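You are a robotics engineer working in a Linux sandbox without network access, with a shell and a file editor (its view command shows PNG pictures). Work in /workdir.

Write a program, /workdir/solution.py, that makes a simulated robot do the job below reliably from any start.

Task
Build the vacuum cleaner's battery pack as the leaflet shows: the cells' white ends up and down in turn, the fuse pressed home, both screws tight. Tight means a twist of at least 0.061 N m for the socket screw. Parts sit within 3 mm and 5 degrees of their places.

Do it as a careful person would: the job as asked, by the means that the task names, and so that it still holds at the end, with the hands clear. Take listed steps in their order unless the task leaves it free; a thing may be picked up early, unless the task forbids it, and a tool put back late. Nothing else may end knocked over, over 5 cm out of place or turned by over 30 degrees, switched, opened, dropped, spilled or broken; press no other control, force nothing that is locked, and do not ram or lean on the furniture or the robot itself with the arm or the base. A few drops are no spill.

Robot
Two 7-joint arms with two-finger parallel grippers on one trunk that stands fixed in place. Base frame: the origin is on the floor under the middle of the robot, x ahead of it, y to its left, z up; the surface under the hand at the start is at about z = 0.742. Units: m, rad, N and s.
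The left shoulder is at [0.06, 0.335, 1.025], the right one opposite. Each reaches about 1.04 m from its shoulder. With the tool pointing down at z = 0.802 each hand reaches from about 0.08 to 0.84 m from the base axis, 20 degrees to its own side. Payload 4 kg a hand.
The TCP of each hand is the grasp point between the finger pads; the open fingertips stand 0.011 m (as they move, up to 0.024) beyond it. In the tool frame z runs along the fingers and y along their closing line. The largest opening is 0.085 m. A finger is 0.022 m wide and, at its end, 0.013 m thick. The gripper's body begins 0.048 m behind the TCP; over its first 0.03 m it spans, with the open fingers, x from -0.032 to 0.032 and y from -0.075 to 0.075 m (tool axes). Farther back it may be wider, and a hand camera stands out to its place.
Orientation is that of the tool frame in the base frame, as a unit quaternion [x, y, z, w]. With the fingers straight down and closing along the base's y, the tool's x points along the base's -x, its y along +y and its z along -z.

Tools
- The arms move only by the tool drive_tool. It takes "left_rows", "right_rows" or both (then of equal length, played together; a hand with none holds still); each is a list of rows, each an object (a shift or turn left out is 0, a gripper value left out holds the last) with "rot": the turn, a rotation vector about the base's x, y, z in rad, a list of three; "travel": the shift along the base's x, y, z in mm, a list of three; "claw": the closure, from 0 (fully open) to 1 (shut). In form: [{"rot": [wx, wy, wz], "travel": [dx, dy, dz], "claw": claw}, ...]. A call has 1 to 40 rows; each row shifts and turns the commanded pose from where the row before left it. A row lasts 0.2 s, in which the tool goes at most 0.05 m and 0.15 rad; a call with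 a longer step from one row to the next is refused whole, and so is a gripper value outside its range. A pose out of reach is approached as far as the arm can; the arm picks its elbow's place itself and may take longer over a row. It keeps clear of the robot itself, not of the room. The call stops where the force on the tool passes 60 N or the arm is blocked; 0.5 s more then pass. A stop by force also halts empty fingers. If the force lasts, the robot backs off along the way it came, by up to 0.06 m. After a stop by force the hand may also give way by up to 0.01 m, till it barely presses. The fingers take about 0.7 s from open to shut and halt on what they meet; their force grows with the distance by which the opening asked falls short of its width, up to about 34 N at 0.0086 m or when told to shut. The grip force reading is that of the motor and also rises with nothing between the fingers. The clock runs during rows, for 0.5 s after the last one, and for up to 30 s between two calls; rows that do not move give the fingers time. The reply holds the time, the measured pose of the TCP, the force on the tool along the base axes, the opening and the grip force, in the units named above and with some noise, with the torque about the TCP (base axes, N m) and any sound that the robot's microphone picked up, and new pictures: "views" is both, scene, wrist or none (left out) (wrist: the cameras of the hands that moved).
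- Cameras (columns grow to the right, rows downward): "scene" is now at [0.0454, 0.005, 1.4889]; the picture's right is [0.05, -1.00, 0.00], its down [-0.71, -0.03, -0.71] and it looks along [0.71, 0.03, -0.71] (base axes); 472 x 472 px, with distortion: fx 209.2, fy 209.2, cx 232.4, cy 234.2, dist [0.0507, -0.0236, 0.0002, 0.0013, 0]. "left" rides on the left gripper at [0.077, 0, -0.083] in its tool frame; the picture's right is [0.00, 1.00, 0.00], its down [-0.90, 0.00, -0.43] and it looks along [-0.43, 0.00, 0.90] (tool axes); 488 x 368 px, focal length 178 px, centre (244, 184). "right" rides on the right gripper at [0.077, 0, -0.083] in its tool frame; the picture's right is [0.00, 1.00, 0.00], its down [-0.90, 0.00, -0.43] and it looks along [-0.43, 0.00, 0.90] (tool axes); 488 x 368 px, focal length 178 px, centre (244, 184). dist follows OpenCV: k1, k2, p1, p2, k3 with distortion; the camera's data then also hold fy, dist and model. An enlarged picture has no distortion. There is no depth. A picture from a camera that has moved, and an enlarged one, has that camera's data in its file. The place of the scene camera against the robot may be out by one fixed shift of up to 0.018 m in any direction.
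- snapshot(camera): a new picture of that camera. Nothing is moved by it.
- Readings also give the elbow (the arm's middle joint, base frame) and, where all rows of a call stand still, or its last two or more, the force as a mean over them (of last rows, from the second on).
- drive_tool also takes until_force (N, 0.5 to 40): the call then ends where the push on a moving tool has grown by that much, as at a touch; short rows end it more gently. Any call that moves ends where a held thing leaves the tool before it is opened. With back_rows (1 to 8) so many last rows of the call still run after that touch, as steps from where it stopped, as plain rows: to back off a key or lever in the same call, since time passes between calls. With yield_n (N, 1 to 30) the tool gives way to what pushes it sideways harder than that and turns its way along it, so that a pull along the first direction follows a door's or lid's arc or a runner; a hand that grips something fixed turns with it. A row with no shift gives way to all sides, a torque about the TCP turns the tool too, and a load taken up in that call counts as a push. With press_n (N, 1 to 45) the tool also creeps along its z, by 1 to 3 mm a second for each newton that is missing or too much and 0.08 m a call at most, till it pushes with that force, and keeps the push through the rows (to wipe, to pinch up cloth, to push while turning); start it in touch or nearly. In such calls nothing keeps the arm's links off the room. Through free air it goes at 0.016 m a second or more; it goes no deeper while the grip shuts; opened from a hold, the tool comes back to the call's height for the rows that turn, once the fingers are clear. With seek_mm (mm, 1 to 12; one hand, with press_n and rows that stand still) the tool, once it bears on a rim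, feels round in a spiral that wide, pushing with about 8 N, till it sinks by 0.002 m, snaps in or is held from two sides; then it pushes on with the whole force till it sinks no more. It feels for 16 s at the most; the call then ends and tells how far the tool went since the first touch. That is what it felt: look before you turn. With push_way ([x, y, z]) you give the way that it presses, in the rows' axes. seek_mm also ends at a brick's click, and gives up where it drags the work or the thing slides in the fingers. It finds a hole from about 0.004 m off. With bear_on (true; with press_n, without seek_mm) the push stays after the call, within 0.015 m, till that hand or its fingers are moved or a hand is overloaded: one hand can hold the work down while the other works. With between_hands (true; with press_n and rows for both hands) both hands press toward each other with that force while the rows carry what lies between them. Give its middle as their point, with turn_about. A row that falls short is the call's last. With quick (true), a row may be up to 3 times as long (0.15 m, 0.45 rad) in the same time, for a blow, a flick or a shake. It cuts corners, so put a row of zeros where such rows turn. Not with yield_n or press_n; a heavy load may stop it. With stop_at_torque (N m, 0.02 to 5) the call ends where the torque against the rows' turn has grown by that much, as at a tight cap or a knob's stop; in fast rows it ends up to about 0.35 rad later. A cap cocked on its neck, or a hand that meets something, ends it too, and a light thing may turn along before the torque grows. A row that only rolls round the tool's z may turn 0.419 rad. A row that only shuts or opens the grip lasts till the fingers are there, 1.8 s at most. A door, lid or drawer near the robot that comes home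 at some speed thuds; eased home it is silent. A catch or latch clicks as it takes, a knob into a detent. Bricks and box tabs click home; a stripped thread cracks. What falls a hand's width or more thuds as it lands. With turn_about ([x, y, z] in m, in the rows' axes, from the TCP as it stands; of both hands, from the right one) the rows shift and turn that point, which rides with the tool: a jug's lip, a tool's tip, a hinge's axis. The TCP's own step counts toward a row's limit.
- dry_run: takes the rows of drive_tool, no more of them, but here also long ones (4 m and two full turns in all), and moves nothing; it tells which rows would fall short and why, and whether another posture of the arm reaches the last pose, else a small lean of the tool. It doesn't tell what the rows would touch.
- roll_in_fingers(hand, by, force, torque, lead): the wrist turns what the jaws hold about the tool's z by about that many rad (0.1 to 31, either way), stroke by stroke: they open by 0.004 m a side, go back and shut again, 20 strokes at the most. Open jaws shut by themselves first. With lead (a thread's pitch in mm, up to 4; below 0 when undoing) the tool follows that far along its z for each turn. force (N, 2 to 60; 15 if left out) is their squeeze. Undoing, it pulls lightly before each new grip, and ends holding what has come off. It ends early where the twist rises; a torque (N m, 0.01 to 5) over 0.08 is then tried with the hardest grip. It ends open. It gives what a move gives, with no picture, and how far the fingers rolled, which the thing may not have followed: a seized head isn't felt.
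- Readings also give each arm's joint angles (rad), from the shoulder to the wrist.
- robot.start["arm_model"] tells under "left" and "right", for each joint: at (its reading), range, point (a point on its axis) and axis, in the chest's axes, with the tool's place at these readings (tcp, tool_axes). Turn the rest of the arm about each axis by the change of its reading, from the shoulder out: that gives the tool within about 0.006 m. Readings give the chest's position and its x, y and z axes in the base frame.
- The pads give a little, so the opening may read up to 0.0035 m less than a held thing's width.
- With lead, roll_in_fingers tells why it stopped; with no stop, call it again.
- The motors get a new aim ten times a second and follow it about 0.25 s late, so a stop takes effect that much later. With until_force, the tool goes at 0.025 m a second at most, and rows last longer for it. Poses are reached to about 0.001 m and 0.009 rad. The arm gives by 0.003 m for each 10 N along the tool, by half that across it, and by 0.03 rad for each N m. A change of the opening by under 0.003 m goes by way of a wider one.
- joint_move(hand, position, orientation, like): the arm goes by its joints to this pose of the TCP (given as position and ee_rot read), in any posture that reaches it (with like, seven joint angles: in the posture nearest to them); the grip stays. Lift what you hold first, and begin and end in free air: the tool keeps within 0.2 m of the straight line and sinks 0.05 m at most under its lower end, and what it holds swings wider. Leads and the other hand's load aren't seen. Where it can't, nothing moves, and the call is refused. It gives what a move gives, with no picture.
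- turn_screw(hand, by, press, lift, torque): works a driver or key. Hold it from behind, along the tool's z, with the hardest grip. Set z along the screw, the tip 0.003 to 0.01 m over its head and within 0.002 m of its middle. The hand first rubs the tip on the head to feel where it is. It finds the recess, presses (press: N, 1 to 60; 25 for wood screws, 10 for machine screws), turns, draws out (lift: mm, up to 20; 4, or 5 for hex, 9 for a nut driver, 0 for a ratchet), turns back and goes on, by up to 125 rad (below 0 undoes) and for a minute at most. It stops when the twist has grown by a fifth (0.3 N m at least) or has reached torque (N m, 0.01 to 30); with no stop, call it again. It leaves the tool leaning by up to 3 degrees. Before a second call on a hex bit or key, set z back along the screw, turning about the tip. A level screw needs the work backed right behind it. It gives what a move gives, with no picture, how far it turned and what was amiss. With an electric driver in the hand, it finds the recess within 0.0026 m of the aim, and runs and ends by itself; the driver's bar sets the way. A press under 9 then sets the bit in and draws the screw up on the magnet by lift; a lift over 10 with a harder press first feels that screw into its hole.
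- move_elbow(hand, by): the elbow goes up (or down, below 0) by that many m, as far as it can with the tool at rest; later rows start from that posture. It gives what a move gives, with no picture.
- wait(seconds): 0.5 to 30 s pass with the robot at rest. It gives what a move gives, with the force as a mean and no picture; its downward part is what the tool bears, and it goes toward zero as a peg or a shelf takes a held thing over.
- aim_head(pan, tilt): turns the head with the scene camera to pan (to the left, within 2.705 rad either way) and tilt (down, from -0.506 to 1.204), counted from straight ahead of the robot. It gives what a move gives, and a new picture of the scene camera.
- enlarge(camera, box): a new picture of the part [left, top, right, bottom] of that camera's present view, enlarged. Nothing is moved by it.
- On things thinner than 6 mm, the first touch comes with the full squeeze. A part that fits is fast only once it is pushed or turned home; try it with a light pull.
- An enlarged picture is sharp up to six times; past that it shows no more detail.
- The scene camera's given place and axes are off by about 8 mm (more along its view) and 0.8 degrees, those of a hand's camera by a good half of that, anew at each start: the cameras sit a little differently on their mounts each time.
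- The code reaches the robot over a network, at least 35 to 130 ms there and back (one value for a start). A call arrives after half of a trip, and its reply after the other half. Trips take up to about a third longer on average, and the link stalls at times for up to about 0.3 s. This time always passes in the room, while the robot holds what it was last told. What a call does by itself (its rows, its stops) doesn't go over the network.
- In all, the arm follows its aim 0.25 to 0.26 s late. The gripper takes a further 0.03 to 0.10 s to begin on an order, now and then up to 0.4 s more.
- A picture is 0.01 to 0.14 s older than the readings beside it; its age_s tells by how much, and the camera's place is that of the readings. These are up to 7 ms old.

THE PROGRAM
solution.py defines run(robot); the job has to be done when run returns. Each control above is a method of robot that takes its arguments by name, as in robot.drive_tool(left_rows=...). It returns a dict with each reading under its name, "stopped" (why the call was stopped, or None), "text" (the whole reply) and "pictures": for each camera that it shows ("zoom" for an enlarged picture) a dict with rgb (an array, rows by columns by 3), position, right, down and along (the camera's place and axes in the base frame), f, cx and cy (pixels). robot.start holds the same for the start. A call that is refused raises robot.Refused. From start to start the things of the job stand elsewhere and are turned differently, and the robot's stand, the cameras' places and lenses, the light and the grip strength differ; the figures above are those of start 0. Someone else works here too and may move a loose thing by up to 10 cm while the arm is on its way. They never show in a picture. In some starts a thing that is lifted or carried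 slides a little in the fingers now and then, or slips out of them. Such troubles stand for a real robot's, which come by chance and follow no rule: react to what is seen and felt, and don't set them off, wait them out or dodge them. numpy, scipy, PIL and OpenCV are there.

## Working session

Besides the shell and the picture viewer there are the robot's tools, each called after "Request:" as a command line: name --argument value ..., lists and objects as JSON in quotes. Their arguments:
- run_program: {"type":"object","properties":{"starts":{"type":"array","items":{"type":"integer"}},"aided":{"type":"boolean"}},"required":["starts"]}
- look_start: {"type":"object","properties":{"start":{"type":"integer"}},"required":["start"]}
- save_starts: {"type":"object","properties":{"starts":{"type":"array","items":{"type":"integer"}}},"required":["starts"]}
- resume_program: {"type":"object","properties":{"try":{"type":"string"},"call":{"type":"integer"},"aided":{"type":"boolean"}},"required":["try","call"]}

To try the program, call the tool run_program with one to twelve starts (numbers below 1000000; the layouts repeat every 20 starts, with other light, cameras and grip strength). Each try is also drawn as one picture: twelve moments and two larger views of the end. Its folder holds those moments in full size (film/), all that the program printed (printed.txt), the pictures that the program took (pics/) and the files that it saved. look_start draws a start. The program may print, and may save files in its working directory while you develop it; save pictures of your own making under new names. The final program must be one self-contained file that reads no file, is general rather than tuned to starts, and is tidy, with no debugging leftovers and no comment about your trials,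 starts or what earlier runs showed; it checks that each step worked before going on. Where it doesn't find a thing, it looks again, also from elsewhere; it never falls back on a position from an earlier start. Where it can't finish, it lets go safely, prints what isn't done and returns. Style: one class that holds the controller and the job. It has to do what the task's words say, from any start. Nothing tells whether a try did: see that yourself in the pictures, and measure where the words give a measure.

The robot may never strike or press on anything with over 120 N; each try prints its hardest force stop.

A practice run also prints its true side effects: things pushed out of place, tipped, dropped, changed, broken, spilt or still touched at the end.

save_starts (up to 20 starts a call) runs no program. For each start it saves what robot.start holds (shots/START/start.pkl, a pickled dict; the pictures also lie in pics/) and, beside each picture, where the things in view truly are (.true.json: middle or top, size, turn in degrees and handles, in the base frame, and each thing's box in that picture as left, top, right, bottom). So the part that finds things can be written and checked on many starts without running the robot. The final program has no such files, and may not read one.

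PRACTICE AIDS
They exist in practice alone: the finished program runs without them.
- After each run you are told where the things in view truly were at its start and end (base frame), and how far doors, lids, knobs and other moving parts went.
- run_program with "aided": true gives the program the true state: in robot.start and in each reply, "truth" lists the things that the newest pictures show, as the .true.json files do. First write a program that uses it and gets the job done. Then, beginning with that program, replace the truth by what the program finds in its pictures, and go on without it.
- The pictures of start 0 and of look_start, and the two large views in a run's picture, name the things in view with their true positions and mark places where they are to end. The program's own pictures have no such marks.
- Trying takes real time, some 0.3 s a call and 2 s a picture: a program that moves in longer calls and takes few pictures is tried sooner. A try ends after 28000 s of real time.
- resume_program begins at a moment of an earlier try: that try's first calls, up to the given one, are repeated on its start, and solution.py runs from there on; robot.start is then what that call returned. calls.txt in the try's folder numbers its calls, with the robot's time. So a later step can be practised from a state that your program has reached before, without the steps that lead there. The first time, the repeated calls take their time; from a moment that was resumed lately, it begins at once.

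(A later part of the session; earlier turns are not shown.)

```bash
cd /workdir && cat src/d_vision.py
```

```text
    # ---- seeing ----

    def develop(self, hand, picture):
        """A view: the picture with its camera, and for each paint how likely each pixel shows it."""
        frame = shift(*picture['position'] * 1000 - self.origin)
        axes = np.column_stack([picture[axis] for axis in ('right', 'down', 'along')])
        frame[:3, :3] = Rotation.from_matrix(axes).as_matrix()
        image = picture['rgb'].astype(np.float32) + 6
        red, green, blue = cv2.split(np.log(cv2.GaussianBlur(image, (0, 0), 0.9)))
        hue = np.stack([red - green, blue - green], -1)
        bluish = hue[(green > 4) & (hue[..., 1] > hue[..., 0] + 0.04)]
        self.hues[hand] += np.histogram2d(*bluish.T, 160, [[-0.4, 0.4]] * 2)[0]
        commonest = cv2.GaussianBlur(self.hues[hand], (0, 0), 2).argmax()
        hue -= (np.array(divmod(commonest, 160)) + 0.5) / 200 - 0.4
        green -= np.median(np.r_[green[norm(hue, axis=-1) < 0.04], np.full(3000, 4.7)])
        paints = {paint: 0 for paint in PAINTS}
        for paint, *tint, light, spread, light_spread in COLOURS:
            off = ((hue + COLOURS[0][1:3] - tint) ** 2).sum(-1) / spread ** 2 + ((green - light) / light_spread) ** 2
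            paints[paint] += ((1 + off / 8) ** -5.5 / spread ** 2 / light_spread).astype(np.float32)
        paints['light'] += 1e4 * (image.min(-1) > 240)
        total = sum(paints.values()) + 1e-3
        paints = {paint: share / total for paint, share in paints.items()}
        usual = cv2.medianBlur(picture['rgb'][..., 1].copy(), 21) + 6.0
        paints['metal'] = np.clip(np.abs(np.log(image[..., 1] / usual)) * 4 - 0.6, 1 - paints['mat'], 1).astype(np.float32)
        hands = placed(gripper(self.opening(hand))[3:], self.pose(hand))
        hands += placed(gripper(self.opening(OTHER[hand])), self.pose(OTHER[hand]))
        return SimpleNamespace(hand=hand, tool=frame @ inv(CAMERA_MOUNT), hands=hands, image=image, paints=paints,
                               focus=picture['f'], centre=np.array([picture['cx'], picture['cy']]) - 0.5)

    def look(self, hands, points=None):
        """A view from each of the hands at rest, enlarged to the points or else to all that the fingers leave free."""
        self.send('wait', seconds=0.5)
        views = []
        for hand in hands:
            box = CLEAR_OF_FINGERS
            if points is not None:
                seen = carry(inv(self.pose(hand) @ self.mounts[hand]), points)
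                pixels = PICTURE_SIZE / 2 + FOCAL_LENGTH * seen[:, :2] / np.maximum(seen[:, 2:], 30)
                low, high = (np.clip(end, 0, PICTURE_SIZE) for end in (pixels.min(0), pixels.max(0)))
                half = PICTURE_SIZE / 2 * np.clip(((high - low + 24) / PICTURE_SIZE).max(), 1 / 6, 0.7)
                middle = np.clip((low + high) / 2, half, PICTURE_SIZE - half)
                box = np.rint(np.r_[middle - half, middle + half]).astype(int).tolist()
            views.append(self.develop(hand, self.send('enlarge', camera=hand, box=box)['pictures']['zoom']))
            reading = np.array(self.readings[hand + '_position']) * 1000 - self.origin
            self.reading_errors[hand].append(reading - views[-1].tool[:3, 3])
        return views

    def camera(self, view):
        return view.tool @ self.mounts[view.hand]

    def project(self, view, points):
        seen = carry(inv(self.camera(view)), points)
        return view.centre + view.focus * seen[..., :2] / np.maximum(seen[..., 2:], 1)

    def rays(self, view, pixels):
        ways = np.column_stack([(pixels - view.centre) / view.focus, np.ones(len(pixels))])
        return unit(ways @ self.camera(view)[:3, :3].T)

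    def calibrate(self, views):
        """Finds how the cameras sit on the hands, from the grid that is printed on the mat; tells whether all views agree."""
        lines = []
        for view in views:
            red = view.image[..., 0]
            ridge = cv2.GaussianBlur(red, (0, 0), 0.7) / cv2.GaussianBlur(red, (0, 0), 2) - 1
            plain = cv2.erode(cv2.blur(view.paints['mat'], (7, 7)), np.ones((7, 7))) > 0.6
            rows, columns = np.nonzero(plain & (ridge > 0.02))
            lines.append((np.column_stack([columns, rows]), np.sqrt(np.minimum(ridge[rows, columns], 0.08) - 0.02)))

        def on_mat(guess):
            for hand, change in zip(HANDS, guess[3:].reshape(2, 6)):
                self.mounts[hand] = CAMERA_MOUNT @ shift(*change[:3]) @ turn(*change[3:] / 300)
            spots = []
            for view, (pixels, _) in zip(views, lines):
                eye, rays = self.camera(view)[:3, 3], self.rays(view, pixels)
                spots.append(eye - rays * eye[2] / rays[:, 2:] - self.places['base'][:3, 3])
            return carry(turn(z=guess[2] / 300), np.vstack(spots))[:, :2] - guess[:2]

        def misses(guess):
            return (on_mat(guess) + GRID_PITCH / 2) % GRID_PITCH - GRID_PITCH / 2

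        guess = np.zeros(15)
        strength = np.concatenate([weights for _, weights in lines])
        guess[:2] = np.angle(strength @ np.exp(2j * PI * on_mat(guess) / GRID_PITCH)) * GRID_PITCH / 2 / PI
        for width in np.geomspace(9, 1, 16):
            off = misses(guess)
            slopes = np.stack([(wrap((misses(guess + step) - off) * 2 * PI / GRID_PITCH)).ravel()
                               for step in np.eye(15) * 0.01], 1) * GRID_PITCH / 2 / PI / 0.01
            weights = (strength[:, None] ** 2 * np.exp(-0.5 * (off / width) ** 2)).ravel()
            guess -= 1.5 * np.linalg.solve(slopes.T * weights @ slopes + np.eye(15) * 0.01, slopes.T * weights @ off.ravel())
        return np.mean(np.abs(misses(guess)).min(1) < 1.5) > 0.6

    def in_line(self, view, solids, others):
        """Those of the other solids that show close to the solids in a view."""
        pixels = self.project(view, corners(solids))
        low, high = pixels.min(0) - 25, pixels.max(0) + 25
        spreads = [self.project(view, body.corners) for body in others]
        return [body for body, spread in zip(others, spreads) if (spread.max(0) > low).all() and (spread.min(0) < high).all()]

    def outline(self, view, solids, others):
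        """The points where the solids should stand out in a view, with the way out and the paints on both sides."""
        eye = self.camera(view)[:3, 3]
        solids = [body for body in solids if not edge_on(body, eye)]
        points, directions, faces = (np.concatenate([getattr(body, field) for body in solids])
                                     for field in ('points', 'directions', 'faces'))
        owners = np.repeat(np.arange(len(solids)), [len(body.points) for body in solids])
        facing = np.einsum('nfk,nk->nf', faces, eye - points) > 0
        pixels = self.project(view, points)
        keep = (facing[:, 0] != facing[:, 1]) & ((pixels > 4) & (pixels < PICTURE_SIZE - 5)).all(1)
        points, owners = points[keep], owners[keep]
        outward = unit(np.cross(directions[keep], points - eye))
        outward *= np.sign((outward * faces[keep].sum(1)).sum(1, keepdims=True))
        scene = solids + others
        inner, _ = cast(scene, eye, unit(points - 0.3 * outward - eye))
        outer, reach = cast(scene, eye, unit(points + 1.0 * outward - eye))
        paints = np.array([body.paint for body in scene] + ['mat'])
        keep = (inner == owners) & (reach > norm(points - eye, axis=1) - 4) & (paints[inner] != paints[outer])
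        return points[keep], outward[keep], paints[inner][keep], paints[outer][keep]

    def edges(self, view, points, outward, inner, outer, span):
        """How far out from each outline point the edge lies, how clearly it shows, and whether it can show at all."""
        pixel = norm(points - self.camera(view)[:3, 3], axis=1, keepdims=True) / view.focus
        pace = np.maximum(span / 12, 0.7 * pixel)
        offsets = np.arange(-16, 17) * pace
        pixels = self.project(view, points[:, None] + offsets[..., None] * outward[:, None])
        colours = sample(view.image, pixels)
        change = norm(colours[:, 5:-3] - colours[:, 3:-5], axis=-1) / np.sqrt(colours[:, 4:-4].sum(-1) + 50)
        evidence = np.where(np.isin(inner, ('metal', 'light')) | (outer == 'metal'), 0.5, 0.15)[:, None]
        showing = np.ones(len(points))
        for paint in set(PAINTS) & {*inner, *outer}:
            share = sample(view.paints[paint], pixels)
            sense = (inner == paint) * 1.0 - (outer == paint)
            evidence = evidence + np.maximum(sense[:, None] * (share[:, :-8] - share[:, 8:]), 0)
            showing -= 0.85 * (inner == paint) * share[:, [12, 20]].min(1)
        strength = change / (change + 2) * evidence * (colours[:, 8:, 0] * colours[:, :-8, 0] > 0)
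        peaks = (change[:, 1:-1] >= change[:, :-2]) & (change[:, 1:-1] > change[:, 2:])
        rated = strength[:, 1:-1] * peaks * np.exp(-0.5 * (offsets[:, 5:-5] / np.maximum(span, 3 * pixel)) ** 2 * 3)
        rows, best = np.arange(len(points)), rated.argmax(1)
        before, at, after = (change[rows, best + k] for k in range(3))
        fine = np.clip((before - after) / (2 * (before - 2 * at + after) - 1e-6), -0.5, 0.5)
        clarity = np.minimum(strength[rows, best + 1] * peaks[rows, best] / 0.4, 1)
        return offsets[rows, best + 5] + fine * pace[:, 0], clarity, showing, pixel[:, 0]

    def fit(self, shape, pose, views, others, slack, pivot=None, span=8.0):
        """Moves a shape until its outline lies on the edges in the views; gives its pose and the share that fits.

        The slack tells how far it may plausibly shift along and turn about the axes of the pivot.
        """
        if pivot is None:
            pivot = shift(*carry(pose, SHAPES[shape][0].corners.mean(0)))
        change, fitted = np.zeros(6), pose
        scenes = [(view, self.in_line(view, placed(SHAPES[shape], pose), others + view.hands)) for view in views]
        for width in np.r_[np.geomspace(span, 0.8, 6), 0.8]:
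            solids = placed(SHAPES[shape], fitted)
            outlines = [(view, self.outline(view, solids, scene)) for view, scene in scenes]
            found = [(*line[:3], *self.edges(view, *line, width)) for view, line in outlines if len(line[0])]
            if not found:
                return pose, 0.0
            points, outward, paints, offsets, clarity, showing, pixel = map(np.concatenate, zip(*found))
            levers = np.hstack([outward @ pivot[:3, :3], np.cross(points - pivot[:3, 3], outward) @ pivot[:3, :3]])
            step, prior, noise = np.zeros(6), np.array(slack, float) ** -2, 0.2 * width + 0.4 * pixel
            for _ in range(5):
                weights = clarity / (1 + ((offsets - levers @ step) / noise / 2) ** 2) ** 2 / noise ** 2 / 6
                step = np.linalg.solve(levers.T * weights @ levers + np.diag(prior), levers.T * weights @ offsets - prior * change)
            change += step
            fitted = pivot @ shift(*change[:3]) @ turn(*change[3:]) @ inv(pivot) @ pose
        agreed = showing * clarity * (np.abs(offsets - levers @ step) < 0.6 + 0.7 * pixel)
        overall = agreed.sum() / (showing.sum() + 5)
        groups = [paints == paint for paint in set(paints)] + list((outward @ fitted[:3, :3]).T ** 4)
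        return fitted, (overall + min((agreed @ group + 4 * overall) / (showing @ group + 4) for group in groups)) / 2

    def best_fit(self, shape, poses, *arguments):
        """The best of the fits that begin at these poses."""
        best = None, -1
        for pose in poses:
            if best[1] < CLEAR_FIT:
                best = max(best, self.fit(shape, pose, *arguments), key=lambda result: result[1])
        return best

    def surroundings(self, *but):
        """The solids of all things whose places are known."""
        return [body for name, pose in self.places.items() if name not in but
                for body in placed(SHAPES[kind(name)], pose)]

    def masks(self, views, solids):
        """For each view, an image that is 0 where the solids show and 1 elsewhere."""
        masks = [np.ones(view.image.shape[:2], np.float32) for view in views]
        for (view, mask), body in itertools.product(zip(views, masks), solids):
            corners = self.project(view, body.corners).clip(-5000, 5000)
            cv2.fillConvexPoly(mask, cv2.convexHull(corners.round().astype(np.int32)), 0)
        return masks

    def from_above(self, view, image, area, height):
        """An image of a view as a map of an area (its two corners) at a height."""
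        frame = inv(self.camera(view)) @ shift(*area[0], height)
        lens = np.array([[view.focus, 0, view.centre[0]], [0, view.focus, view.centre[1]], [0, 0, 1]])
        return cv2.warpPerspective(image, lens @ frame[:3, [1, 0, 3]] * [MAP_PITCH, MAP_PITCH, 1],
                                   np.rint((area[1] - area[0])[::-1] / MAP_PITCH).astype(int),
                                   flags=cv2.WARP_INVERSE_MAP | cv2.INTER_LINEAR)

    def chart(self, views, masks, paint, area, height):
        """Two maps: how much the views agree on a paint at a height, and how well they see each place."""
        total = sum(self.from_above(view, np.dstack([view.paints[paint] * mask, mask]), area, height)
                    for view, mask in zip(views, masks))
        return total[..., 0] / (total[..., 1] + 0.15), total[..., 1] / (total[..., 1] + 0.15)

    def candidates(self, shape, views, hidden, area, rests):
        """The likeliest poses of a shape with their scores, by the paints that it would show from above."""
        masks, found = self.masks(views, hidden), []
        for rest in rests:
            solids = placed(SHAPES[shape], rest)
            half = int(max(norm(body.corners[:, :2], axis=1).max() for body in solids) / MAP_PITCH) + 6
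            spots = np.mgrid[-half:half + 1, -half:half + 1, 100:101].reshape(3, -1).T * MAP_PITCH
            first, depth = (result.reshape(2 * half + 1, -1)
                            for result in cast(solids, spots, np.tile([0, 0, -1], (len(spots), 1))))
            paints = np.array([body.paint for body in solids] + ['mat'])[first]
            paints[(first >= 0) & (solids[0].paint == 'metal')] = 'metal'
            shares = {paint: np.sqrt(np.mean(paints == paint)) for paint in set(paints.flat) - {'mat'}}
            charts = {paint: self.chart(views, masks, paint, area, np.mean(100 * MAP_PITCH - depth[paints == paint]))
                      for paint in shares}
            agreed, seen = charts[max(shares, key=shares.get)]
            body = (first >= 0).astype(np.float32)
            ring = cv2.dilate(body, np.ones((9, 9))) - cv2.dilate(body, np.ones((3, 3)))

            def mean_under(chart, stamp, yaw):
                stamp = cv2.warpAffine(stamp.astype(np.float32), cv2.getRotationMatrix2D((half, half), yaw, 1), stamp.shape)
                return cv2.filter2D(chart, -1, stamp / stamp.sum(), borderType=cv2.BORDER_CONSTANT)

            yaws = np.arange(0, 360 / (SYMMETRY.get(shape, 1) if abs(rest[2, 2]) > 0.9 else 1), min(15, 220 / half))
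            scores = []
            for yaw in yaws:
                matches = [share * mean_under(charts[paint][0] ** 2, paints == paint, yaw) for paint, share in shares.items()]
                match = np.sqrt(np.abs(sum(matches) * matches[np.argmax(list(shares.values()))]))
                scores.append(match * mean_under(seen - agreed, ring, yaw) ** 2 / (mean_under(seen, body, yaw) + 0.2))
            scores = np.array(scores) / math.sqrt(sum(shares.values()) * max(shares.values()))
            for _ in range(4):
                turned, *spot = np.unravel_index(scores.argmax(), scores.shape)
                pose = shift(*area[0] + np.array(spot) * MAP_PITCH) @ turn(z=math.radians(yaws[turned])) @ rest
                found.append((scores.max(), pose))
                rows, columns = (slice(max(index - half // 2, 0), index + half // 2 + 1) for index in spot)
                scores[np.cos(np.radians(yaws - yaws[turned])) > 0, rows, columns] = 0
        return sorted(found, key=lambda entry: -entry[0])

    def find(self, name, views, area, rests=RESTING, hints=()):
        """Searches an area of the mat for a thing; gives its likely poses with their quality, the best first."""
        shape, others = kind(name), self.surroundings(name)
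        candidates = self.candidates(shape, views, others, area, rests[shape])[:5]
        top = candidates[0][0] + 1e-6
        results = []
        for score, pose in [entry for entry in candidates if entry[0] > top / 2] + [(1.2 * top, hint) for hint in hints]:
            pose, quality = self.fit(shape, pose, views, others, LEVEL)
            results.append((quality * (score / top) ** 0.3, quality, pose))
        return [(pose, quality) for _, quality, pose in sorted(results, key=lambda entry: -entry[0])]

    def find_fallen(self, name, views, area, hints):
        """The pose and quality of a thing that may lie any way up, on top of other things or leaning on them."""
        shape, others = kind(name), self.surroundings(name)
        alike = self.surroundings(name, *[other for other in self.places if kind(other) != shape])

        def rated(start, slack=TILTED, span=8):
            pose, quality = self.fit(shape, start, views, others, slack, span=span)
            solids = placed(SHAPES[shape], pose)
            quality -= 0.04 * max(0, -2 - corners(solids)[:, 2].min())
            count = sum(len(self.outline(view, solids, others + view.hands)[0]) for view in views)
            return SimpleNamespace(pose=pose, quality=quality, evidence=(quality - 0.45) * count)

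        found = [rated(hint) for hint in hints]
        for rise in RISES:
            hidden = alike + [body for body in others if body.corners[:, 2].max() > rise + 3]
            for rest in ANY_WAY[shape]:
                candidates = self.candidates(shape, views, hidden, area, [shift(z=rise) @ rest])
                found += [rated(pose) for score, pose in candidates[:2] if score > 0.12]
            best = max(found, key=lambda result: result.quality)
            if best.quality > CLEAR_FIT:
                break
        for span in (8, 2.5):
            ground = best.pose @ inv(nearest_rest(shape, best.pose))
            found = [best] + [rated(ground @ way @ rest, span=span) for rest in ANY_WAY[shape] for way in ways(2)]
            best = max(found, key=lambda result: result.evidence)
            rest = nearest_rest(shape, best.pose)
            found = [best] + [rated(best.pose @ inv(rest) @ jolt @ rest, span=span) for jolt in JOLTS]
            best = max(found, key=lambda result: result.quality)
        ground = best.pose @ inv(rest)
        level = rated(shift(*ground[:2, 3]) @ heading(ground) @ rest, LEVEL)
        best = level if level.quality > best.quality - 0.015 else best
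        return best.pose, best.quality

    def overview(self, middle, twists):
        """Views from both hands, which turn above the two halves of the work area."""
        views = []
        for twist in twists:
            spots = {hand: self.hand_at(hand, np.r_[middle + [0, 205 * SIDE[hand]], 250], twist * SIDE[hand]) for hand in HANDS}
            self.drive({hand: self.route(hand, spot @ turn(y=-0.26)) for hand, spot in spots.items()})
            views += self.look(HANDS)
        return views

    def close_views(self, name, pose, stances):
        """Views of the place where a thing is thought to be, with the hand turned and shifted as the stances say."""
        body = extent(name, pose)
        middle = np.r_[body.mean(0)[:2], (240 if self.load else 190) + 0.8 * body[:, 2].max()]
        hand = 'left' if middle[1] > self.places['base'][1, 3] - 30 else 'right'
        self.stand_by(OTHER[hand], middle)
        views = []
        for twist, *offset in stances:
            self.travel(hand, self.within_reach(hand, self.hand_at(hand, middle, twist) @ shift(*offset)))
            views += self.look([hand])
        return views

    def recognise(self, name, pose, hints=()):
        """Looks for a thing near a pose from four sides. If it is there, notes its place and gives the views."""
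        views = self.close_views(name, pose, [(0, -35, -45), (0, -35, 45)])
        found, quality = self.find(name, views, pose[:2, 3] + NEARBY, ANY_WAY, [pose])[0]
        middle = found if quality > FAIR_FIT else pose
        views += self.close_views(name, middle, [(-2.1, 10), (2.1, 10)])
        found, quality = self.fit(kind(name), found, views, self.surroundings(name), LEVEL)
        if quality < CLEAR_FIT or found[2, :3] @ RESTING[kind(name)][0][2, :3] < 0.9:
            found, quality = self.find_fallen(name, views, middle[:2, 3] + NEARBY, [found, pose, *hints])
        if quality < GOOD_FIT:
            return []
        self.places[name] = found
        return views

    def locate(self, name, hints=()):
        """Looks for a thing where it was last, and then all over the work area; gives the views that show it."""
        if views := self.recognise(name, self.places[name], hints):
            return views
        for ahead, twists in ((50, (2.25, 0.75, -0.75, -2.25)), (0, (-1.5, 0, 1.5, 2.7))):
            views = self.overview(self.places['base'][:2, 3] + [ahead, 0], twists)
            for pose, _ in self.find(name, views, self.area, ANY_WAY)[:3]:
                if views := self.recognise(name, pose):
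                    return views
        raise Setback(f'the {name} is nowhere to be seen')

    def find_base(self):
        """Finds the base in its jig and calibrates the cameras; gives views of all around it."""
        for middle in ((450, 50), (400, -100), (400, 200)):
            views = self.overview(np.array(middle), [2.25])
            area = middle + np.array([[-220, -300], [220, 300]])
            self.places = {'base': self.candidates('jig', views, [], area, RESTING['jig'])[0][1]}
            views = self.overview(self.places['base'][:2, 3] + [50, 0], (2.25, 0.75, -0.75, -2.25))
            if self.calibrate(views):
                jig, quality = self.fit('jig', self.places['base'], views, self.surroundings(), LEVEL, span=12)
                self.places['jig'] = jig
                self.places['base'], _ = self.best_fit(
                    'base', [jig @ way for way in ways(2)], views, self.surroundings('base'), LEVEL, None, 2)
                if quality > GOOD_FIT:
                    return views
        raise Setback('the base is nowhere to be seen')

    def survey(self, _):
        """Finds the base, the loose parts and the fixtures around them."""
        for hand in HANDS:
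            self.untangle(hand)
        views = self.find_base()
        self.area = WORK_AREA + self.places['base'][:2, 3]
        self.places['stand'] = self.find('stand', views, self.area)[0][0]
        self.places['driver'] = self.places['stand'] @ RESTING['driver'][0]
        for name in ('hood', 'board'):
            self.places[name] = self.find(name, views, self.area)[0][0]
            views += self.locate(name)
        for name in ['upper carrier', 'lower carrier', *CELLS, 'fuse', *SCREWS]:
            self.places[name], quality = self.find(name, views, self.area)[0]
            if quality < GOOD_FIT:
                self.locate(name)
        self.places.update(zip(CELLS, sorted((self.places[name] for name in CELLS), key=lambda pose: -pose[1, 3])))
        self.chart_clutter(views)
```

```bash
cd /workdir && cat src/c_motion.py src/e_plan.py
```

```text
class BatteryPackJob:
    """Controls the robot through the whole job."""

    def __init__(self, robot):
        self.robot = robot
        self.readings = dict(robot.start)
        self.origin = np.array([0.0, 0.0, 742.0])
        self.mounts = {hand: CAMERA_MOUNT for hand in HANDS}
        self.reading_errors = {hand: [] for hand in HANDS}
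        self.hues = {hand: np.zeros((160, 160)) for hand in HANDS}
        self.area = self.clutter = None
        self.places = {}
        self.first_places = {}
        self.load = None
        self.tried = None
        self.failures = Counter()
        self.done = set()

    # ---- moving the arms ----

    def send(self, control, **arguments):
        """Calls a control of the robot, and raises a setback where the load is lost or an arm is held up."""
        reply = getattr(self.robot, control)(**arguments)
        self.readings.update(reply)
        stop, load = reply['stopped'] or '', self.load
        if 'left the tool' in stop:
            self.readings.update(self.robot.wait(seconds=2))
        if load and not self.holds(load.hand, load.grasp):
            self.places[load.name], self.load = at_height(load.name, self.carried(), 0), None
            raise Setback(f'the {load.name} has slipped out of the {load.hand} hand')
        if any(words in stop for words in ('left the tool', 'passed its limit', 'was blocked')):
            raise Setback(stop)
        return reply

    def pose(self, hand):
        error = np.median(self.reading_errors[hand] or [np.zeros(3)], axis=0)
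        pose = shift(*np.array(self.readings[hand + '_position']) * 1000 - error - self.origin)
        pose[:3, :3] = Rotation.from_quat(self.readings[hand + '_ee_rot']).as_matrix()
        return pose

    def opening(self, hand):
        return self.readings[hand + '_width'] * 1000

    def holds(self, hand, grasp):
        return abs(self.opening(hand) - grasp.width) < min(3.5, 0.7 * grasp.width)

    def roll(self, hand):
        """How far the last joint is turned from the middle of its range, anticlockwise as seen from behind."""
        return -SIDE[hand] * self.readings[hand + '_joint angles'][6]

    def shoulder(self, hand):
        return np.array([60, 335 * SIDE[hand], 1025]) - self.origin

    def bearing(self, hand, point):
        """The direction in which a point lies from a shoulder."""
        x, y = np.asarray(point)[:2] - self.shoulder(hand)[:2]
        return math.atan2(y, x)

    def stretch(self, hand, pose):
        return norm(carry(pose, [0, 0, -WRIST_LENGTH]) - self.shoulder(hand))

    @staticmethod
    def lean_and_yaw(pose):
        lean = swing([0, 0, -1], pose[:3, 2])
        upright = turn(*-lean) @ pose
        return lean, math.atan2(-upright[1, 0], -upright[0, 0])

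    def upright(self, pose, point):
        """A pose at a point with the fingers straight down, turned like another pose."""
        return shift(*point) @ turn(z=self.lean_and_yaw(pose)[1]) @ DOWN

    def wrist_angles(self, hand, pose):
        """How far the wrist is bent, and rolled from the middle of its range, at a pose with the elbow up."""
        way = carry(pose, [0, 0, -WRIST_LENGTH]) - self.shoulder(hand)
        reach = norm(way)
        drop = math.acos(np.clip((FOREARM ** 2 + reach ** 2 - UPPER_ARM ** 2) / (2 * FOREARM * reach), -1, 1))
        x, y, z = (math.cos(drop) * way / reach + math.sin(drop) * unit(way * way[2] - [0, 0, reach ** 2])) @ pose[:3, :3]
        return math.acos(z), math.atan2(y, x)

    def strain(self, hand, pose):
        """A cost for a pose near the limits of an arm."""
        stretch, (bend, twist) = self.stretch(hand, pose), self.wrist_angles(hand, pose)
        return (penalty(stretch, 690, 727) + penalty(stretch, 300, 258) + penalty(abs(twist), 2.3, 2.85)
                + penalty(bend, 0.4, 0.1) + penalty(bend, 1.8, 2.05))

    def hand_at(self, hand, point, twist=0.0):
        return shift(*point) @ turn(z=self.bearing(hand, point) + PI + twist) @ DOWN

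    def within_reach(self, hand, pose):
        """The pose, leaned about the TCP as far as the arm needs to get there."""
        bearing = self.bearing(hand, pose[:3, 3])
        outward = np.array([math.sin(bearing), -math.cos(bearing), 0]) * 0.02
        for _ in range(30):
            stretch = self.stretch(hand, pose)
            if 265 < stretch < 722:
                break
            pose = turned_in_place(pose, outward if stretch > 500 else -outward)
        return pose

    def drive(self, paths, step=45, opening=None, **options):
        """Leads the hands through their lists of poses; gives the reason for a stop."""
        rows, sweep = {hand: [] for hand in paths}, 0.44 if options.get('quick') else 0.148
        for hand, path in paths.items():
            for start, goal in zip([self.pose(hand)] + path, path):
                travel, rotation = step_between(start, goal)
                count = math.ceil(max(norm(travel) / step, norm(rotation) / sweep, 1e-6))
                rows[hand] += [{'travel': (travel / count).tolist(), 'rot': (rotation / count).tolist()}] * count
            if opening is not None:
                rows[hand][0] = dict(rows[hand][0], claw=max(0.0, 1 - opening / FULL_OPENING))
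        length = max(map(len, rows.values()))
        for first in range(0, length, 40):
            part = {hand + '_rows': (rows[hand] + [{}] * length)[first:min(first + 40, length)] for hand in rows}
            stop = self.send('drive_tool', **part, **options)['stopped']
            if stop:
                return stop
        return None

    def move(self, hand, *path, **options):
        return self.drive({hand: list(path)}, **options)

    def settle(self, hand, goal, tolerance=0.4):
        """Takes out what the friction in the joints has left of the way to the goal."""
        for _ in range(4):
            pose = self.pose(hand)
            travel, rotation = step_between(pose, goal)
            if norm(travel) < tolerance and norm(rotation) < tolerance / 50:
                return
            self.move(hand, shift(*travel * 0.8) @ turned_in_place(pose, rotation * 0.8))
        if norm(step_between(self.pose(hand), goal)[0]) > 4:
            raise Setback(f'the {hand} hand does not get to its place')

    def set_opening(self, hand, opening):
        self.send('drive_tool', **{hand + '_rows': [{'claw': max(0.0, 1 - opening / FULL_OPENING)}]})

    def raised(self, hand, pose):
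        """The pose, lifted till the hand and its load pass over all that stands on the mat."""
        solids = gripper(FULL_OPENING) + gripper(0)
        if self.load and self.load.hand == hand:
            solids += placed(SHAPES[kind(self.load.name)], self.load.pose)
        tallest = 110 if self.load and self.load.name == 'driver' else 153
        return shift(z=max(0, tallest + 25 - carry(pose, corners(solids))[:, 2].min())) @ pose

    def route(self, hand, goal):
        """Poses that lead up, across and to above the goal, with the wrist within its range."""
        start = self.pose(hand)
        (lean, yaw), (goal_lean, goal_yaw) = self.lean_and_yaw(start), self.lean_and_yaw(goal)
        sweep = self.wrist_angles(hand, goal)[1] - self.roll(hand)
        sweep += self.bearing(hand, goal[:3, 3]) - self.bearing(hand, start[:3, 3])
        sweep += wrap(goal_yaw - yaw - sweep)
        way = goal[:3, 3] - start[:3, 3]
        path = []
        for share in np.linspace(0, 1, 2 + int(max(abs(sweep) / 0.58, norm(way) / 180))):
            pose = shift(*start[:3, 3] + share * way) @ turn(*lean + share * (goal_lean - lean)) @ turn(z=yaw + share * sweep)
            path.append(self.within_reach(hand, self.raised(hand, pose @ DOWN)))
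        return path

    def travel(self, hand, goal, **options):
        self.move(hand, *self.route(hand, goal), goal, **options)

    def feel(self, hand, goal, force=8, step=5):
        """Moves slowly towards the goal; tells whether the tool met something on the way."""
        return bool(self.move(hand, goal, step=step, until_force=force))

    def bear(self, hand, force, **options):
        """Has a hand that is in touch or nearly so push down with a force."""
        self.send('drive_tool', **{hand + '_rows': [{}] * 3}, press_n=force, push_way=[0, 0, -1], **options)

    def stand_by(self, hand, work=None):
        """Takes a hand to its own side, clear of where the other will work, and has it watch the base."""
        x, y = self.places['base'][:2, 3]
        room = 245 if work is None else max(245, SIDE[hand] * (work[1] - y) + 260)
        goal = shift(x + STAGE / 2, y + SIDE[hand] * room, 290) @ turn(z=-SIDE[hand] * PI / 2) @ DOWN @ turn(y=-0.75)
        travel, rotation = step_between(self.pose(hand), goal)
        if SIDE[hand] * travel[1] > 15 or work is None and norm(travel) + 100 * norm(rotation) > 30:
            self.travel(hand, goal)

    def untangle(self, hand):
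        """Brings an arm that stands in an unusual posture into the one that the routes count on."""
        usual = np.array([0.0, 0.3, 0.0, 1.5, 0.0, 1.3, 0.0])
        if np.abs(self.readings[hand + '_joint angles'] - usual)[:6].max() > 1.7:
            pose = self.hand_at(hand, [400, 335 * SIDE[hand], 380])
            self.move(hand, shift(*pose[:3, 3] - self.pose(hand)[:3, 3]) @ self.pose(hand))
            self.send('joint_move', hand=hand, position=((pose[:3, 3] + self.origin) / 1000).tolist(),
                      orientation=Rotation.from_matrix(pose[:3, :3]).as_quat().tolist(), like=usual.tolist())

    # ---- planning ----

    def chart_clutter(self, views):
        """Maps the fixtures on the mat as low things, and all that stands behind the mat as a steep slope."""
        mat = np.max([self.from_above(view, cv2.blur(view.paints['mat'], (3, 3)), self.area, 4) for view in views], axis=0)
        mat = cv2.morphologyEx(np.uint8(mat > 0.5), cv2.MORPH_OPEN, np.ones((3, 3)))
        loose = [body for name in self.loose() for body in placed(SHAPES[kind(name)], self.places[name])]
        mat |= cv2.dilate(np.uint8(self.heights(loose) > 0), np.ones((9, 9)))
        behind = np.maximum.accumulate(cv2.morphologyEx(mat, cv2.MORPH_OPEN, np.ones((11, 11)))[::-1])[::-1] == 0
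        behind[:len(behind) * 3 // 5] = False
        self.clutter = np.maximum(9.0 * (mat == 0), np.minimum(behind.cumsum(0) * MAP_PITCH * 2.5, 270))

    def loose(self):
        return [name for name in self.places if kind(name) in GRASPS and ('install', name) not in self.done]

    def cells_of_map(self, points):
        cells = np.rint((points[:, :2] - self.area[0]) / MAP_PITCH).astype(np.int32)
        return cells.clip(0, np.rint((self.area[1] - self.area[0]) / MAP_PITCH).astype(np.int32) - 1)

    def heights(self, solids):
        heights = np.zeros(np.rint((self.area[1] - self.area[0]) / MAP_PITCH).astype(int), np.float32)
        for body in sorted(solids, key=lambda body: body.corners[:, 2].max()):
            cv2.fillConvexPoly(heights, cv2.convexHull(self.cells_of_map(body.corners)[:, ::-1].copy()), body.corners[:, 2].max())
        return heights

    def relief(self, *but):
        """Maps of the heights of everything but these things, each with a wider margin than the last."""
        heights = np.maximum(self.clutter, self.heights(self.surroundings(*but)))
        return np.array([cv2.dilate(heights, cv2.getStructuringElement(cv2.MORPH_ELLIPSE, (size, size))) for size in (1, 3, 5, 11)])

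    def crowding(self, relief, points):
        """A cost for points that are inside of something or close to it."""
        rows, columns = self.cells_of_map(points).T
        return (relief[:, rows, columns] - points[:, 2]).max(1).clip(0, 5) @ [30, 5, 1.2, 0.3]

    def options(self, name, poses, rise, relief, picking=False):
        """For each hand and grasp that can hold a part at one of the poses, the cheapest of these."""
        best = {}
        for pose, (index, grasp) in itertools.product(poses, enumerate(GRASPS[kind(name)])):
            tool = pose @ (grasp.entry if picking else grasp.pose)
            turning_a_screw = name == 'driver' and pose[2, 3] > 100
            strains = {hand: max(self.strain(hand, tool), self.strain(hand, shift(z=rise) @ tool)) for hand in HANDS}
            if tool[2, 2] > (-0.99 if turning_a_screw else -0.3) or min(strains.values()) == math.inf:
                continue
            shared = grasp.cost + 5 * (1 + tool[2, 2]) + self.crowding(relief, carry(tool, grasp.points))
            if picking:
                shared += self.crowding(relief, carry(tool, LINE_OF_SIGHT)) / 20
            for hand, strain in strains.items():
                crossing = max(0, SIDE[hand] * (self.places['base'][1, 3] - tool[1, 3])) / 40
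                cost = shared + strain + crossing - SIDE[hand] * tool[1, 0] / 2 + 8 * self.failures[name, hand, index]
                if cost < getattr(best.get((hand, index)), 'cost', math.inf):
                    best[hand, index] = SimpleNamespace(cost=cost, hand=hand, index=index, grasp=grasp, pose=pose,
                                                        twist=self.wrist_angles(hand, tool)[1])
        return list(best.values())

    def meeting(self, pick, put):
        """Where a part is passed from hand to hand, with the hands leaning alike to both sides, and the cost of that."""
        left, right = (option.grasp for option in sorted((pick, put), key=lambda option: option.hand))
        across = unit(right.pose[:3, 2] - left.pose[:3, 2])
        ahead = unit(np.cross(across, 0.01 * left.pose[:3, 0] - left.pose[:3, 2] - right.pose[:3, 2]))
        pose = shift()
        pose[:3, :3] = ahead, across, np.cross(ahead, across)
        middle = carry(pose, (left.pose[:3, 3] + right.pose[:3, 3]) / 2)
        lowest = min(carry(pose @ grasp.pose, grasp.points)[:, 2].min() for grasp in (left, right))
        pose = shift(*self.places['base'][:2, 3] + [75, 0] - middle[:2], 178 - lowest) @ pose
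        cost = penalty(gap(left.solids, carry(inv(left.pose) @ right.pose, right.points)).min(), 8, 0.5)
        for option in (pick, put):
            tool = pose @ option.grasp.pose
            cost += self.strain(option.hand, tool) + abs(self.wrist_angles(option.hand, tool)[1] - option.twist) / 2
        return pose, cost

    def plan(self, name, goals, rise, without=None):
        """The cheapest way to bring a part to one of the goals, with one hand or from one hand to the other."""
        relief = self.relief(name, without, *[other for other in self.loose() if kind(other) == kind(name) == 'cell'])
        if self.load:
            picks, covered = [self.load.option], -self.load.option.cost
        else:
            picks = self.options(name, [self.places[name]], 30, relief, picking=True)
            body = carry(self.places[name], cloud(SHAPES[kind(name)]))
            body[:, 2] = max(body[:, 2].max(), 9)
            covered = self.crowding(relief, body)
        best = SimpleNamespace(cost=math.inf)
        pairs = [(covered + pick.cost + put.cost + 25 * (pick.hand != put.hand), pick, put)
                 for pick, put in itertools.product(picks, self.options(name, goals, rise, relief))
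                 if pick.hand != put.hand or pick.index == put.index]
        for cost, pick, put in sorted(pairs, key=lambda pair: pair[0])[:400]:
            if cost < best.cost:
                meeting, extra = self.meeting(pick, put) if pick.hand != put.hand else (None, abs(pick.twist - put.twist) / 2)
                if cost + extra < best.cost:
                    best = SimpleNamespace(cost=cost + extra, pick=pick, put=put, meeting=meeting)
        return best

    def free_places(self, name):
        """Poses on the mat at which a part would be out of the way."""
        shape = kind(name)
        taken = np.uint8(self.clutter > 0) | cv2.dilate(np.uint8(self.heights(self.surroundings(name)) > 0), np.ones((31, 31)))
        room = cv2.distanceTransform(np.pad(1 - taken, 1), cv2.DIST_L2, 5)[1:-1, 1:-1]
        spots = np.mgrid[-80:231:15, -200:381:15].reshape(2, -1).T + self.places['base'][:2, 3]
        if self.load:
            hand = self.load.hand
            spots = spots[[self.strain(hand, self.hand_at(hand, [*spot, 60])) < 3 for spot in spots]]
        rest = nearest_rest(shape, self.load.option.pose if self.load else self.places[name])
        found = []
        for way in ways(8):
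            body = carry(way @ rest, cloud(SHAPES[shape]))[::7, :2]
            rooms = np.array([room[tuple(self.cells_of_map(body + spot).T)].min() for spot in spots])
            for _ in range(3):
                found.append((rooms.max(), shift(*spots[rooms.argmax()]) @ way @ rest))
                rooms[norm(spots - spots[rooms.argmax()], axis=1) < 70] = 0
        return [pose for _, pose in sorted(found, key=lambda entry: -entry[0])[:12]]
```

```bash
cd /workdir && cat src/f_handle.py src/g_job.py
```

```text
    # ---- handling parts ----

    def grip(self, name, option):
        """Closes a hand on a part, which becomes the load."""
        hand, grasp = option.hand, option.grasp
        self.set_opening(hand, 0)
        if not self.holds(hand, grasp):
            raise Setback(f'the {hand} hand closed on {self.opening(hand):.0f} mm, which is not the {name}')
        self.load = SimpleNamespace(name=name, hand=hand, grasp=grasp, option=option, pose=inv(grasp.pose))

    def carried(self):
        """The pose of the load."""
        return self.pose(self.load.hand) @ self.load.pose

    def let_go(self, hand, opening):
        """Opens a hand and draws it back from what it held."""
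        self.set_opening(hand, opening)
        self.move(hand, self.within_reach(hand, self.pose(hand) @ shift(z=-50)), step=20)

    def hover_distance(self, name, grasp):
        """How far a hand has to draw back from a grasp for its fingertips to be clear of the part."""
        return 38 - extent(name, inv(grasp.pose))[:, 2].min()

    def pick(self, name, option):
        """Checks from close by that a part is where it is expected, and takes it."""
        hand, grasp = option.hand, option.grasp
        self.stand_by(OTHER[hand], self.places[name][:2, 3])
        hover = self.within_reach(hand, self.places[name] @ grasp.entry @ shift(z=-self.hover_distance(name, grasp)))
        self.travel(hand, self.within_reach(hand, shift(z=max(0, 115 - hover[2, 3])) @ hover), opening=grasp.opening)
        if hover[2, 3] < 115 and self.feel(hand, hover, force=12):
            raise Setback(f'something is in the way to the {name}')
        shape, expected = kind(name), self.places[name]
        views = self.look([hand], extent(name, expected))
        starts = [expected @ turn(z=yaw) for yaw in ((0, 0.26, -0.26) if name == 'driver' else (0,))]
        pose, quality = self.best_fit(shape, starts, views, self.surroundings(name), LEVEL)
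        if quality < (FAIR_FIT + 0.05 if shape in ('cell', 'driver') else GOOD_FIT):
            raise Setback(f'the {name} is not where it was')
        self.places[name] = pose
        self.first_places.setdefault(name, pose)
        hover = pose @ grasp.entry @ shift(z=12 - self.hover_distance(name, grasp))
        self.move(hand, hover, step=15)
        self.settle(hand, hover)
        self.feel(hand, pose @ grasp.entry)
        if norm(step_between(self.pose(hand), pose @ grasp.entry)[0]) > 4:
            raise Setback(f'the fingers do not get around the {name}')
        self.settle(hand, pose @ grasp.entry, 0.6)
        self.grip(name, option)
        del self.places[name]
        self.move(hand, self.within_reach(hand, shift(z=45) @ self.pose(hand)), step=12)

    def measure_hold(self, least=FAIR_FIT):
        """Sees with both cameras how the part lies in the fingers, and gives these views."""
        load, shape = self.load, kind(self.load.name)
        body = extent(shape, self.carried())
        views = self.look(HANDS, np.vstack([body, body - [0, 0, 12]]))
        tool = views[HANDS.index(load.hand)].tool
        pivot = tool @ shift(z=tip_length(load.grasp.width) - 5)
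        starts = [tool @ shift(x, 0, z) @ load.pose for x, z in SLIDES]
        slack = [3, 0.3, 6, 0.02, 0.03 if shape == 'screw' else 0.1, 0.2 if shape == 'driver' else 0.02]
        pose, quality = self.best_fit(shape, starts, views, self.surroundings(), slack, pivot, 6)
        if quality < least:
            raise Setback(f'the {load.name} does not lie in the fingers as it should')
        load.pose = inv(tool) @ pose
        return views

    def hand_over(self, meeting, option):
        """Passes the part to the other hand, which takes it with another grasp."""
        load, taker, grasp = self.load, option.hand, option.grasp
        self.stand_by(taker)
        self.travel(load.hand, meeting @ load.grasp.pose)
        self.travel(taker, self.within_reach(taker, meeting @ grasp.pose @ shift(z=-120)), opening=grasp.opening)
        hover = shift(z=-self.hover_distance(load.name, grasp) - 25)
        self.move(taker, meeting @ grasp.pose @ hover, step=25)
        self.measure_hold()
        goal = self.carried() @ grasp.pose
        self.move(taker, goal @ hover @ shift(z=33), step=15)
        self.settle(taker, goal @ hover @ shift(z=33), 0.7)
        if self.feel(taker, goal):
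            raise Setback(f'the {taker} hand does not get around the {load.name}')
        self.settle(taker, goal, 0.6)
        self.grip(load.name, option)
        self.let_go(load.hand, load.grasp.opening + 10)

    def fetch(self, name, goals, rise=30, tidy=2):
        """Gets a part into a hand that can take it to one of the goals, and gives that goal."""
        plan = self.plan(name, goals, rise)
        if tidy and not self.load and plan.cost > 50:
            costs = {other: self.plan(name, goals, rise, other).cost + 25 for other in BULKY if other in self.loose() and other != name}
            if name != 'driver' or self.places[name][2, 2] < 0.5:
                costs[name] = self.plan(name, self.free_places(name), 30).cost + 62
            if costs and min(costs.values()) < plan.cost:
                self.set_aside(min(costs, key=costs.get))
                return self.fetch(name, goals, rise, tidy - 1)
        if plan.cost == math.inf:
            raise Setback(f'there is no way to handle the {name}')
        self.tried = name, plan.pick.hand, plan.pick.index
        if not self.load:
            self.pick(name, plan.pick)
        if plan.meeting is not None:
            self.hand_over(plan.meeting, plan.put)
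        return plan.put.pose

    def bring_over(self, goal, height):
        """Measures the hold beside the goal, and brings the part over the goal with its lowest point at a height."""
        load = self.load
        at_pack = abs(goal[1, 3] - self.places['base'][1, 3]) < 100
        self.stand_by(OTHER[load.hand], None if at_pack else goal[:2, 3])
        over = at_height(load.name, goal, height)
        self.travel(load.hand, self.within_reach(load.hand, shift(STAGE) @ over @ inv(load.pose)))
        self.measure_hold(GOOD_FIT if load.name in ('upper carrier', 'board') else FAIR_FIT)
        self.move(load.hand, self.within_reach(load.hand, over @ inv(load.pose)), step=30)

    def height_over(self, goal):
        """How far the part in the hand is above a goal."""
        return self.carried()[2, 3] - goal[2, 3]

    def insert(self, goal):
        """Lowers the part into its seat and lets go of it there. Where it catches, it is tried a little to the side."""
        load = self.load
        entry, force, seek = FITTING[kind(load.name)][:3]
        for nudge in NUDGES:
            if not any(nudge):
                self.bring_over(goal, 120)
            tool = goal @ shift(*nudge) @ inv(load.pose)
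            if not self.feel(load.hand, shift(z=entry + 3) @ tool):
                self.settle(load.hand, shift(z=entry + 3) @ tool)
                if entry < 20 or not self.feel(load.hand, shift(z=6) @ tool, force):
                    self.feel(load.hand, shift(z=-3) @ tool, force, step=2)
                self.bear(load.hand, force)
                if seek and entry - 4 < self.height_over(goal) < entry + 3:
                    self.bear(load.hand, force + 1, seek_mm=seek)
                    self.bear(load.hand, force)
            if self.height_over(goal) < 2.5:
                self.release(goal)
                return
            self.move(load.hand, shift(z=max(3, entry + 3 - self.height_over(goal))) @ self.pose(load.hand), step=10)
        raise Setback(f'the {load.name} does not go into its place')

    def release(self, pose):
        load, self.load = self.load, None
        self.places[load.name] = pose
        self.let_go(load.hand, load.grasp.opening)

    def set_aside(self, name):
        """Lays a part down on a free spot of the mat."""
        goal = self.fetch(name, self.free_places(name), tidy=0)
        hand = self.load.hand
        self.stand_by(OTHER[hand], goal[:2, 3])
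        self.travel(hand, self.within_reach(hand, shift(z=35) @ goal @ inv(self.load.pose)))
        self.feel(hand, shift(z=-12) @ goal @ inv(self.load.pose), force=5, step=3)
        self.release(goal)

    def press(self, hand, point, force):
        """Presses on a point with shut fingers; gives how far above it they were held up."""
        pose = self.pose(hand)
        spot = self.within_reach(hand, self.upright(pose, point + [0, 0, tip_length(0)]))
        self.move(hand, shift(*spot[:3, 3] - pose[:3, 3] + [0, 0, 22]) @ pose, shift(z=22) @ spot, step=20)
        self.set_opening(hand, 0)
        self.feel(hand, shift(z=-6 - force / 3) @ spot, force, step=3)
        self.bear(hand, force)
        height = self.pose(hand)[2, 3] - spot[2, 3]
        self.move(hand, shift(z=25) @ spot, step=20)
        return height

    # ---- the job ----

    def seat(self, name):
        """The pose that a part has in the finished pack."""
        shape = kind(name)
        if shape == 'cell':
            number = int(name[-1])
            upright = shift(z=2) if number % 2 else shift(z=67) @ turn(x=PI)
            return self.places['lower carrier'] @ shift(POCKETS[number - 1]) @ upright
        if shape == 'upper carrier':
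            strays = [carry(self.places[cell], [0, 0, 32.5]) - carry(self.seat(cell), [0, 0, 32.5]) for cell in CELLS]
            return shift(*np.mean(strays, axis=0)[:2]) @ self.places['lower carrier'] @ shift(z=60.4)
        if shape == 'screw':
            return self.places['hood'] @ shift(POSTS[SCREWS.index(name)], 0, 81)
        below, place = {'lower carrier': ('base', shift(z=4)), 'board': ('upper carrier', shift(z=10.3)),
                        'fuse': ('board', shift(FUSE_SLOT, 0, 2)), 'hood': ('base', shift(z=10))}[shape]
        return self.places[below] @ place

    def install(self, name):
        """Puts a part into the pack and checks by touch or by sight that it sits there."""
        shape, seat = kind(name), self.seat(name)
        entry, _, _, point, force = FITTING[shape]
        goal = self.fetch(name, [seat @ way for way in ways(PLACINGS.get(shape, 1))], max(entry + 5, 30))
        hand = self.load.hand
        self.insert(goal)
        self.places[name] = shift(z=-3 * (shape == 'screw')) @ seat
        if point and all(abs(self.press(hand, carry(seat, point), share * force)) > 2 for share in (1, 1.5)):
            raise Setback(f'the {name} does not sit at its height')
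        self.done.add(('install', name))
        self.check_pack(hand)
        if ('install', name) not in self.done:
            raise Setback(f'the {name} is not to be seen in its place')

    def check_pack(self, hand):
        """Looks at the newest kind of parts in the pack and notes their exact places, or that they are still to do."""
        names = [name for name in PARTS if ('install', name) in self.done]
        names = [name for name in names if kind(name) == kind(names[-1])]
        body = np.vstack([extent(name, self.places[name]) for name in names])
        pose = self.pose(hand)
        spot = self.upright(pose, [body[:, 0].mean() - STAGE, body[:, 1].mean(), max(body[:, 2].max(), 70) + 85])
        self.move(hand, self.within_reach(hand, shift(z=max(0, spot[2, 3] - pose[2, 3])) @ pose),
                  self.within_reach(hand, spot), opening=60)
        views = self.look(HANDS, body)
        for name in names:
            pose, quality = self.fit(kind(name), self.places[name], views, self.surroundings(name), IN_PACK, span=3)
            if quality > GOOD_FIT:
                self.places[name] = pose
            elif name in CELLS + SCREWS and ('tighten', name) not in self.done:
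                self.done.remove(('install', name))

    def spin(self, angle, **options):
        """Turns the screwdriver anticlockwise about its shaft; tells whether it was stopped on the way."""
        tool, axis = self.pose(self.load.hand), shift(*self.carried()[:2, 3])
        steps = np.linspace(0, angle, 2 + int(abs(angle) / 0.44))[1:]
        return bool(self.move(self.load.hand, *[axis @ turn(z=step) @ inv(axis) @ tool for step in steps], **options))

    def stroke(self, angle):
        """Bears on the screw and turns it clockwise; tells whether the twist has risen."""
        return self.spin(-angle, press_n=SCREW_PRESS, push_way=[0, 0, -1], stop_at_torque=TWIST)

    def aim(self, name, nudge, height):
        """Looks at the bit and a screw, and holds the screwdriver upright at a height over the middle of its head."""
        views = self.measure_hold()
        driver = self.carried()
        others = self.surroundings(name) + placed(SHAPES['driver'], driver)
        screw, quality = self.fit('screw', self.places[name], views, others, IN_HOLE, span=2)
        if quality > FAIR_FIT:
            self.places[name] = screw
        goal = shift(*self.places[name][:2, 3] + nudge, height) @ heading(driver)
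        self.settle(self.load.hand, goal @ inv(self.load.pose), 0.3)

    def bit_height(self, name):
        """How high the bit is while it bears on a screw; raises a setback where it is down beside the head."""
        if self.carried()[2, 3] < HOOD_TOP + 0.7:
            self.measure_hold()
        if self.carried()[2, 3] < HOOD_TOP + 0.7:
            raise Setback(f'the bit does not meet the {name}')
        return self.carried()[2, 3]

    def draw_out(self, height):
        """Takes the strain off the bit, so that it does not bind in the recess, and lifts it to a height."""
        hand = self.load.hand
        self.feel(hand, shift(z=-3) @ self.pose(hand), force=2)
        self.spin(0.05)
        self.settle(hand, shift(z=height - self.carried()[2, 3]) @ self.pose(hand))

    def tighten(self, name):
        """Turns a screw in, stroke by stroke, till its head is down, the twist rises twice and the bit has come free."""
        height = HOOD_TOP + 14
        over_head = shift(*self.places[name][:2, 3], height)
        self.bring_over(self.fetch('driver', [over_head @ way for way in ways(8)], 3), height + 12)
        hand = self.load.hand
        for nudge in [(0, 0)] * 8 + NUDGES:
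            self.spin(2.9 - self.roll(hand), quick=True)
            self.aim(name, nudge, height)
            self.bear(hand, SCREW_PRESS)
            self.bit_height(name)
            tight = self.stroke(5 * PI / 3) and self.roll(hand) > -1.9 and self.stroke(0.55)
            height = self.bit_height(name) + 4.5
            self.draw_out(height)
            if tight and height < HOOD_TOP + 9 and not self.spin(-0.5, stop_at_torque=TWIST):
                self.move(hand, shift(z=20) @ self.pose(hand), step=10)
                return
        raise Setback(f'the {name} does not get tight')

    def stow(self, name):
        """Puts the screwdriver back into its stand, turned as it was."""
        if self.load or norm(step_between(self.places[name], self.places['stand'])[0]) > 15:
            self.locate('stand')
            home = shift(*self.places['stand'][:2, 3]) @ heading(self.first_places[name]) @ RESTING[name][0]
            self.insert(self.fetch(name, [home], 45))

    def free_hands(self):
        """Draws the hands back from where they are, and puts down what they hold."""
        load = self.load
        for hand in HANDS:
            if not load or load.hand != hand:
                self.let_go(hand, min(FULL_OPENING, self.opening(hand) + 8 * (self.readings[hand + '_finger_force'] > 8)))
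        if load:
            self.move(load.hand, self.within_reach(load.hand, self.raised(load.hand, self.pose(load.hand))), step=20)
            (self.stow if load.name == 'driver' else self.set_aside)(load.name)

    def recover(self):
        """After a setback: frees the hands, finds the part again that was being handled, and looks at the pack."""
        self.free_hands()
        if self.tried:
            name = self.tried[0]
            self.failures[self.tried] += 1
            if name in self.loose():
                self.locate(name, [self.seat(name)] if name in PARTS else [])
            if ('install', PARTS[0]) in self.done:
                self.stand_by('left')
                self.travel('right', self.within_reach('right', self.hand_at('right', self.places['base'][:3, 3] + [0, 0, 220])))
                self.check_pack('right')

    def withdraw(self):
        """Takes both hands clear of the work. A load that could not be put down properly is lowered till it rests."""
        if self.load:
            hand = self.load.hand
            self.feel(hand, shift(z=-self.pose(hand)[2, 3]) @ self.pose(hand), force=5)
            self.release(self.carried())
        for hand in HANDS:
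            self.stand_by(hand)

    @staticmethod
    def attempt(action, *arguments):
        """Tells whether an action went through, and prints the trouble where it did not."""
        try:
            action(*arguments)
        except Exception as trouble:
            print(f'Setback in {" ".join([action.__name__, *arguments])}: {trouble}')
            return False
        return True

    def run(self):
        """Takes the steps in their order. A step that fails is begun anew, a few times over."""
        setbacks, going_well = Counter(), True
        while (to_do := [step for step in STEPS if step not in self.done]) and setbacks[to_do[0]] < TRIES:
            action, name = step = to_do[0]
            going_well = (going_well or self.attempt(self.recover)) and self.attempt(getattr(self, action), name)
            if going_well:
                self.done.add(step)
            else:
                setbacks[step] += 1
        self.attempt(self.free_hands)
        self.attempt(self.withdraw)
        print('Not done: ' + ', '.join(map(' '.join, to_do)) if to_do else 'The battery pack is built.')


def run(robot):
    BatteryPackJob(robot).run()
```

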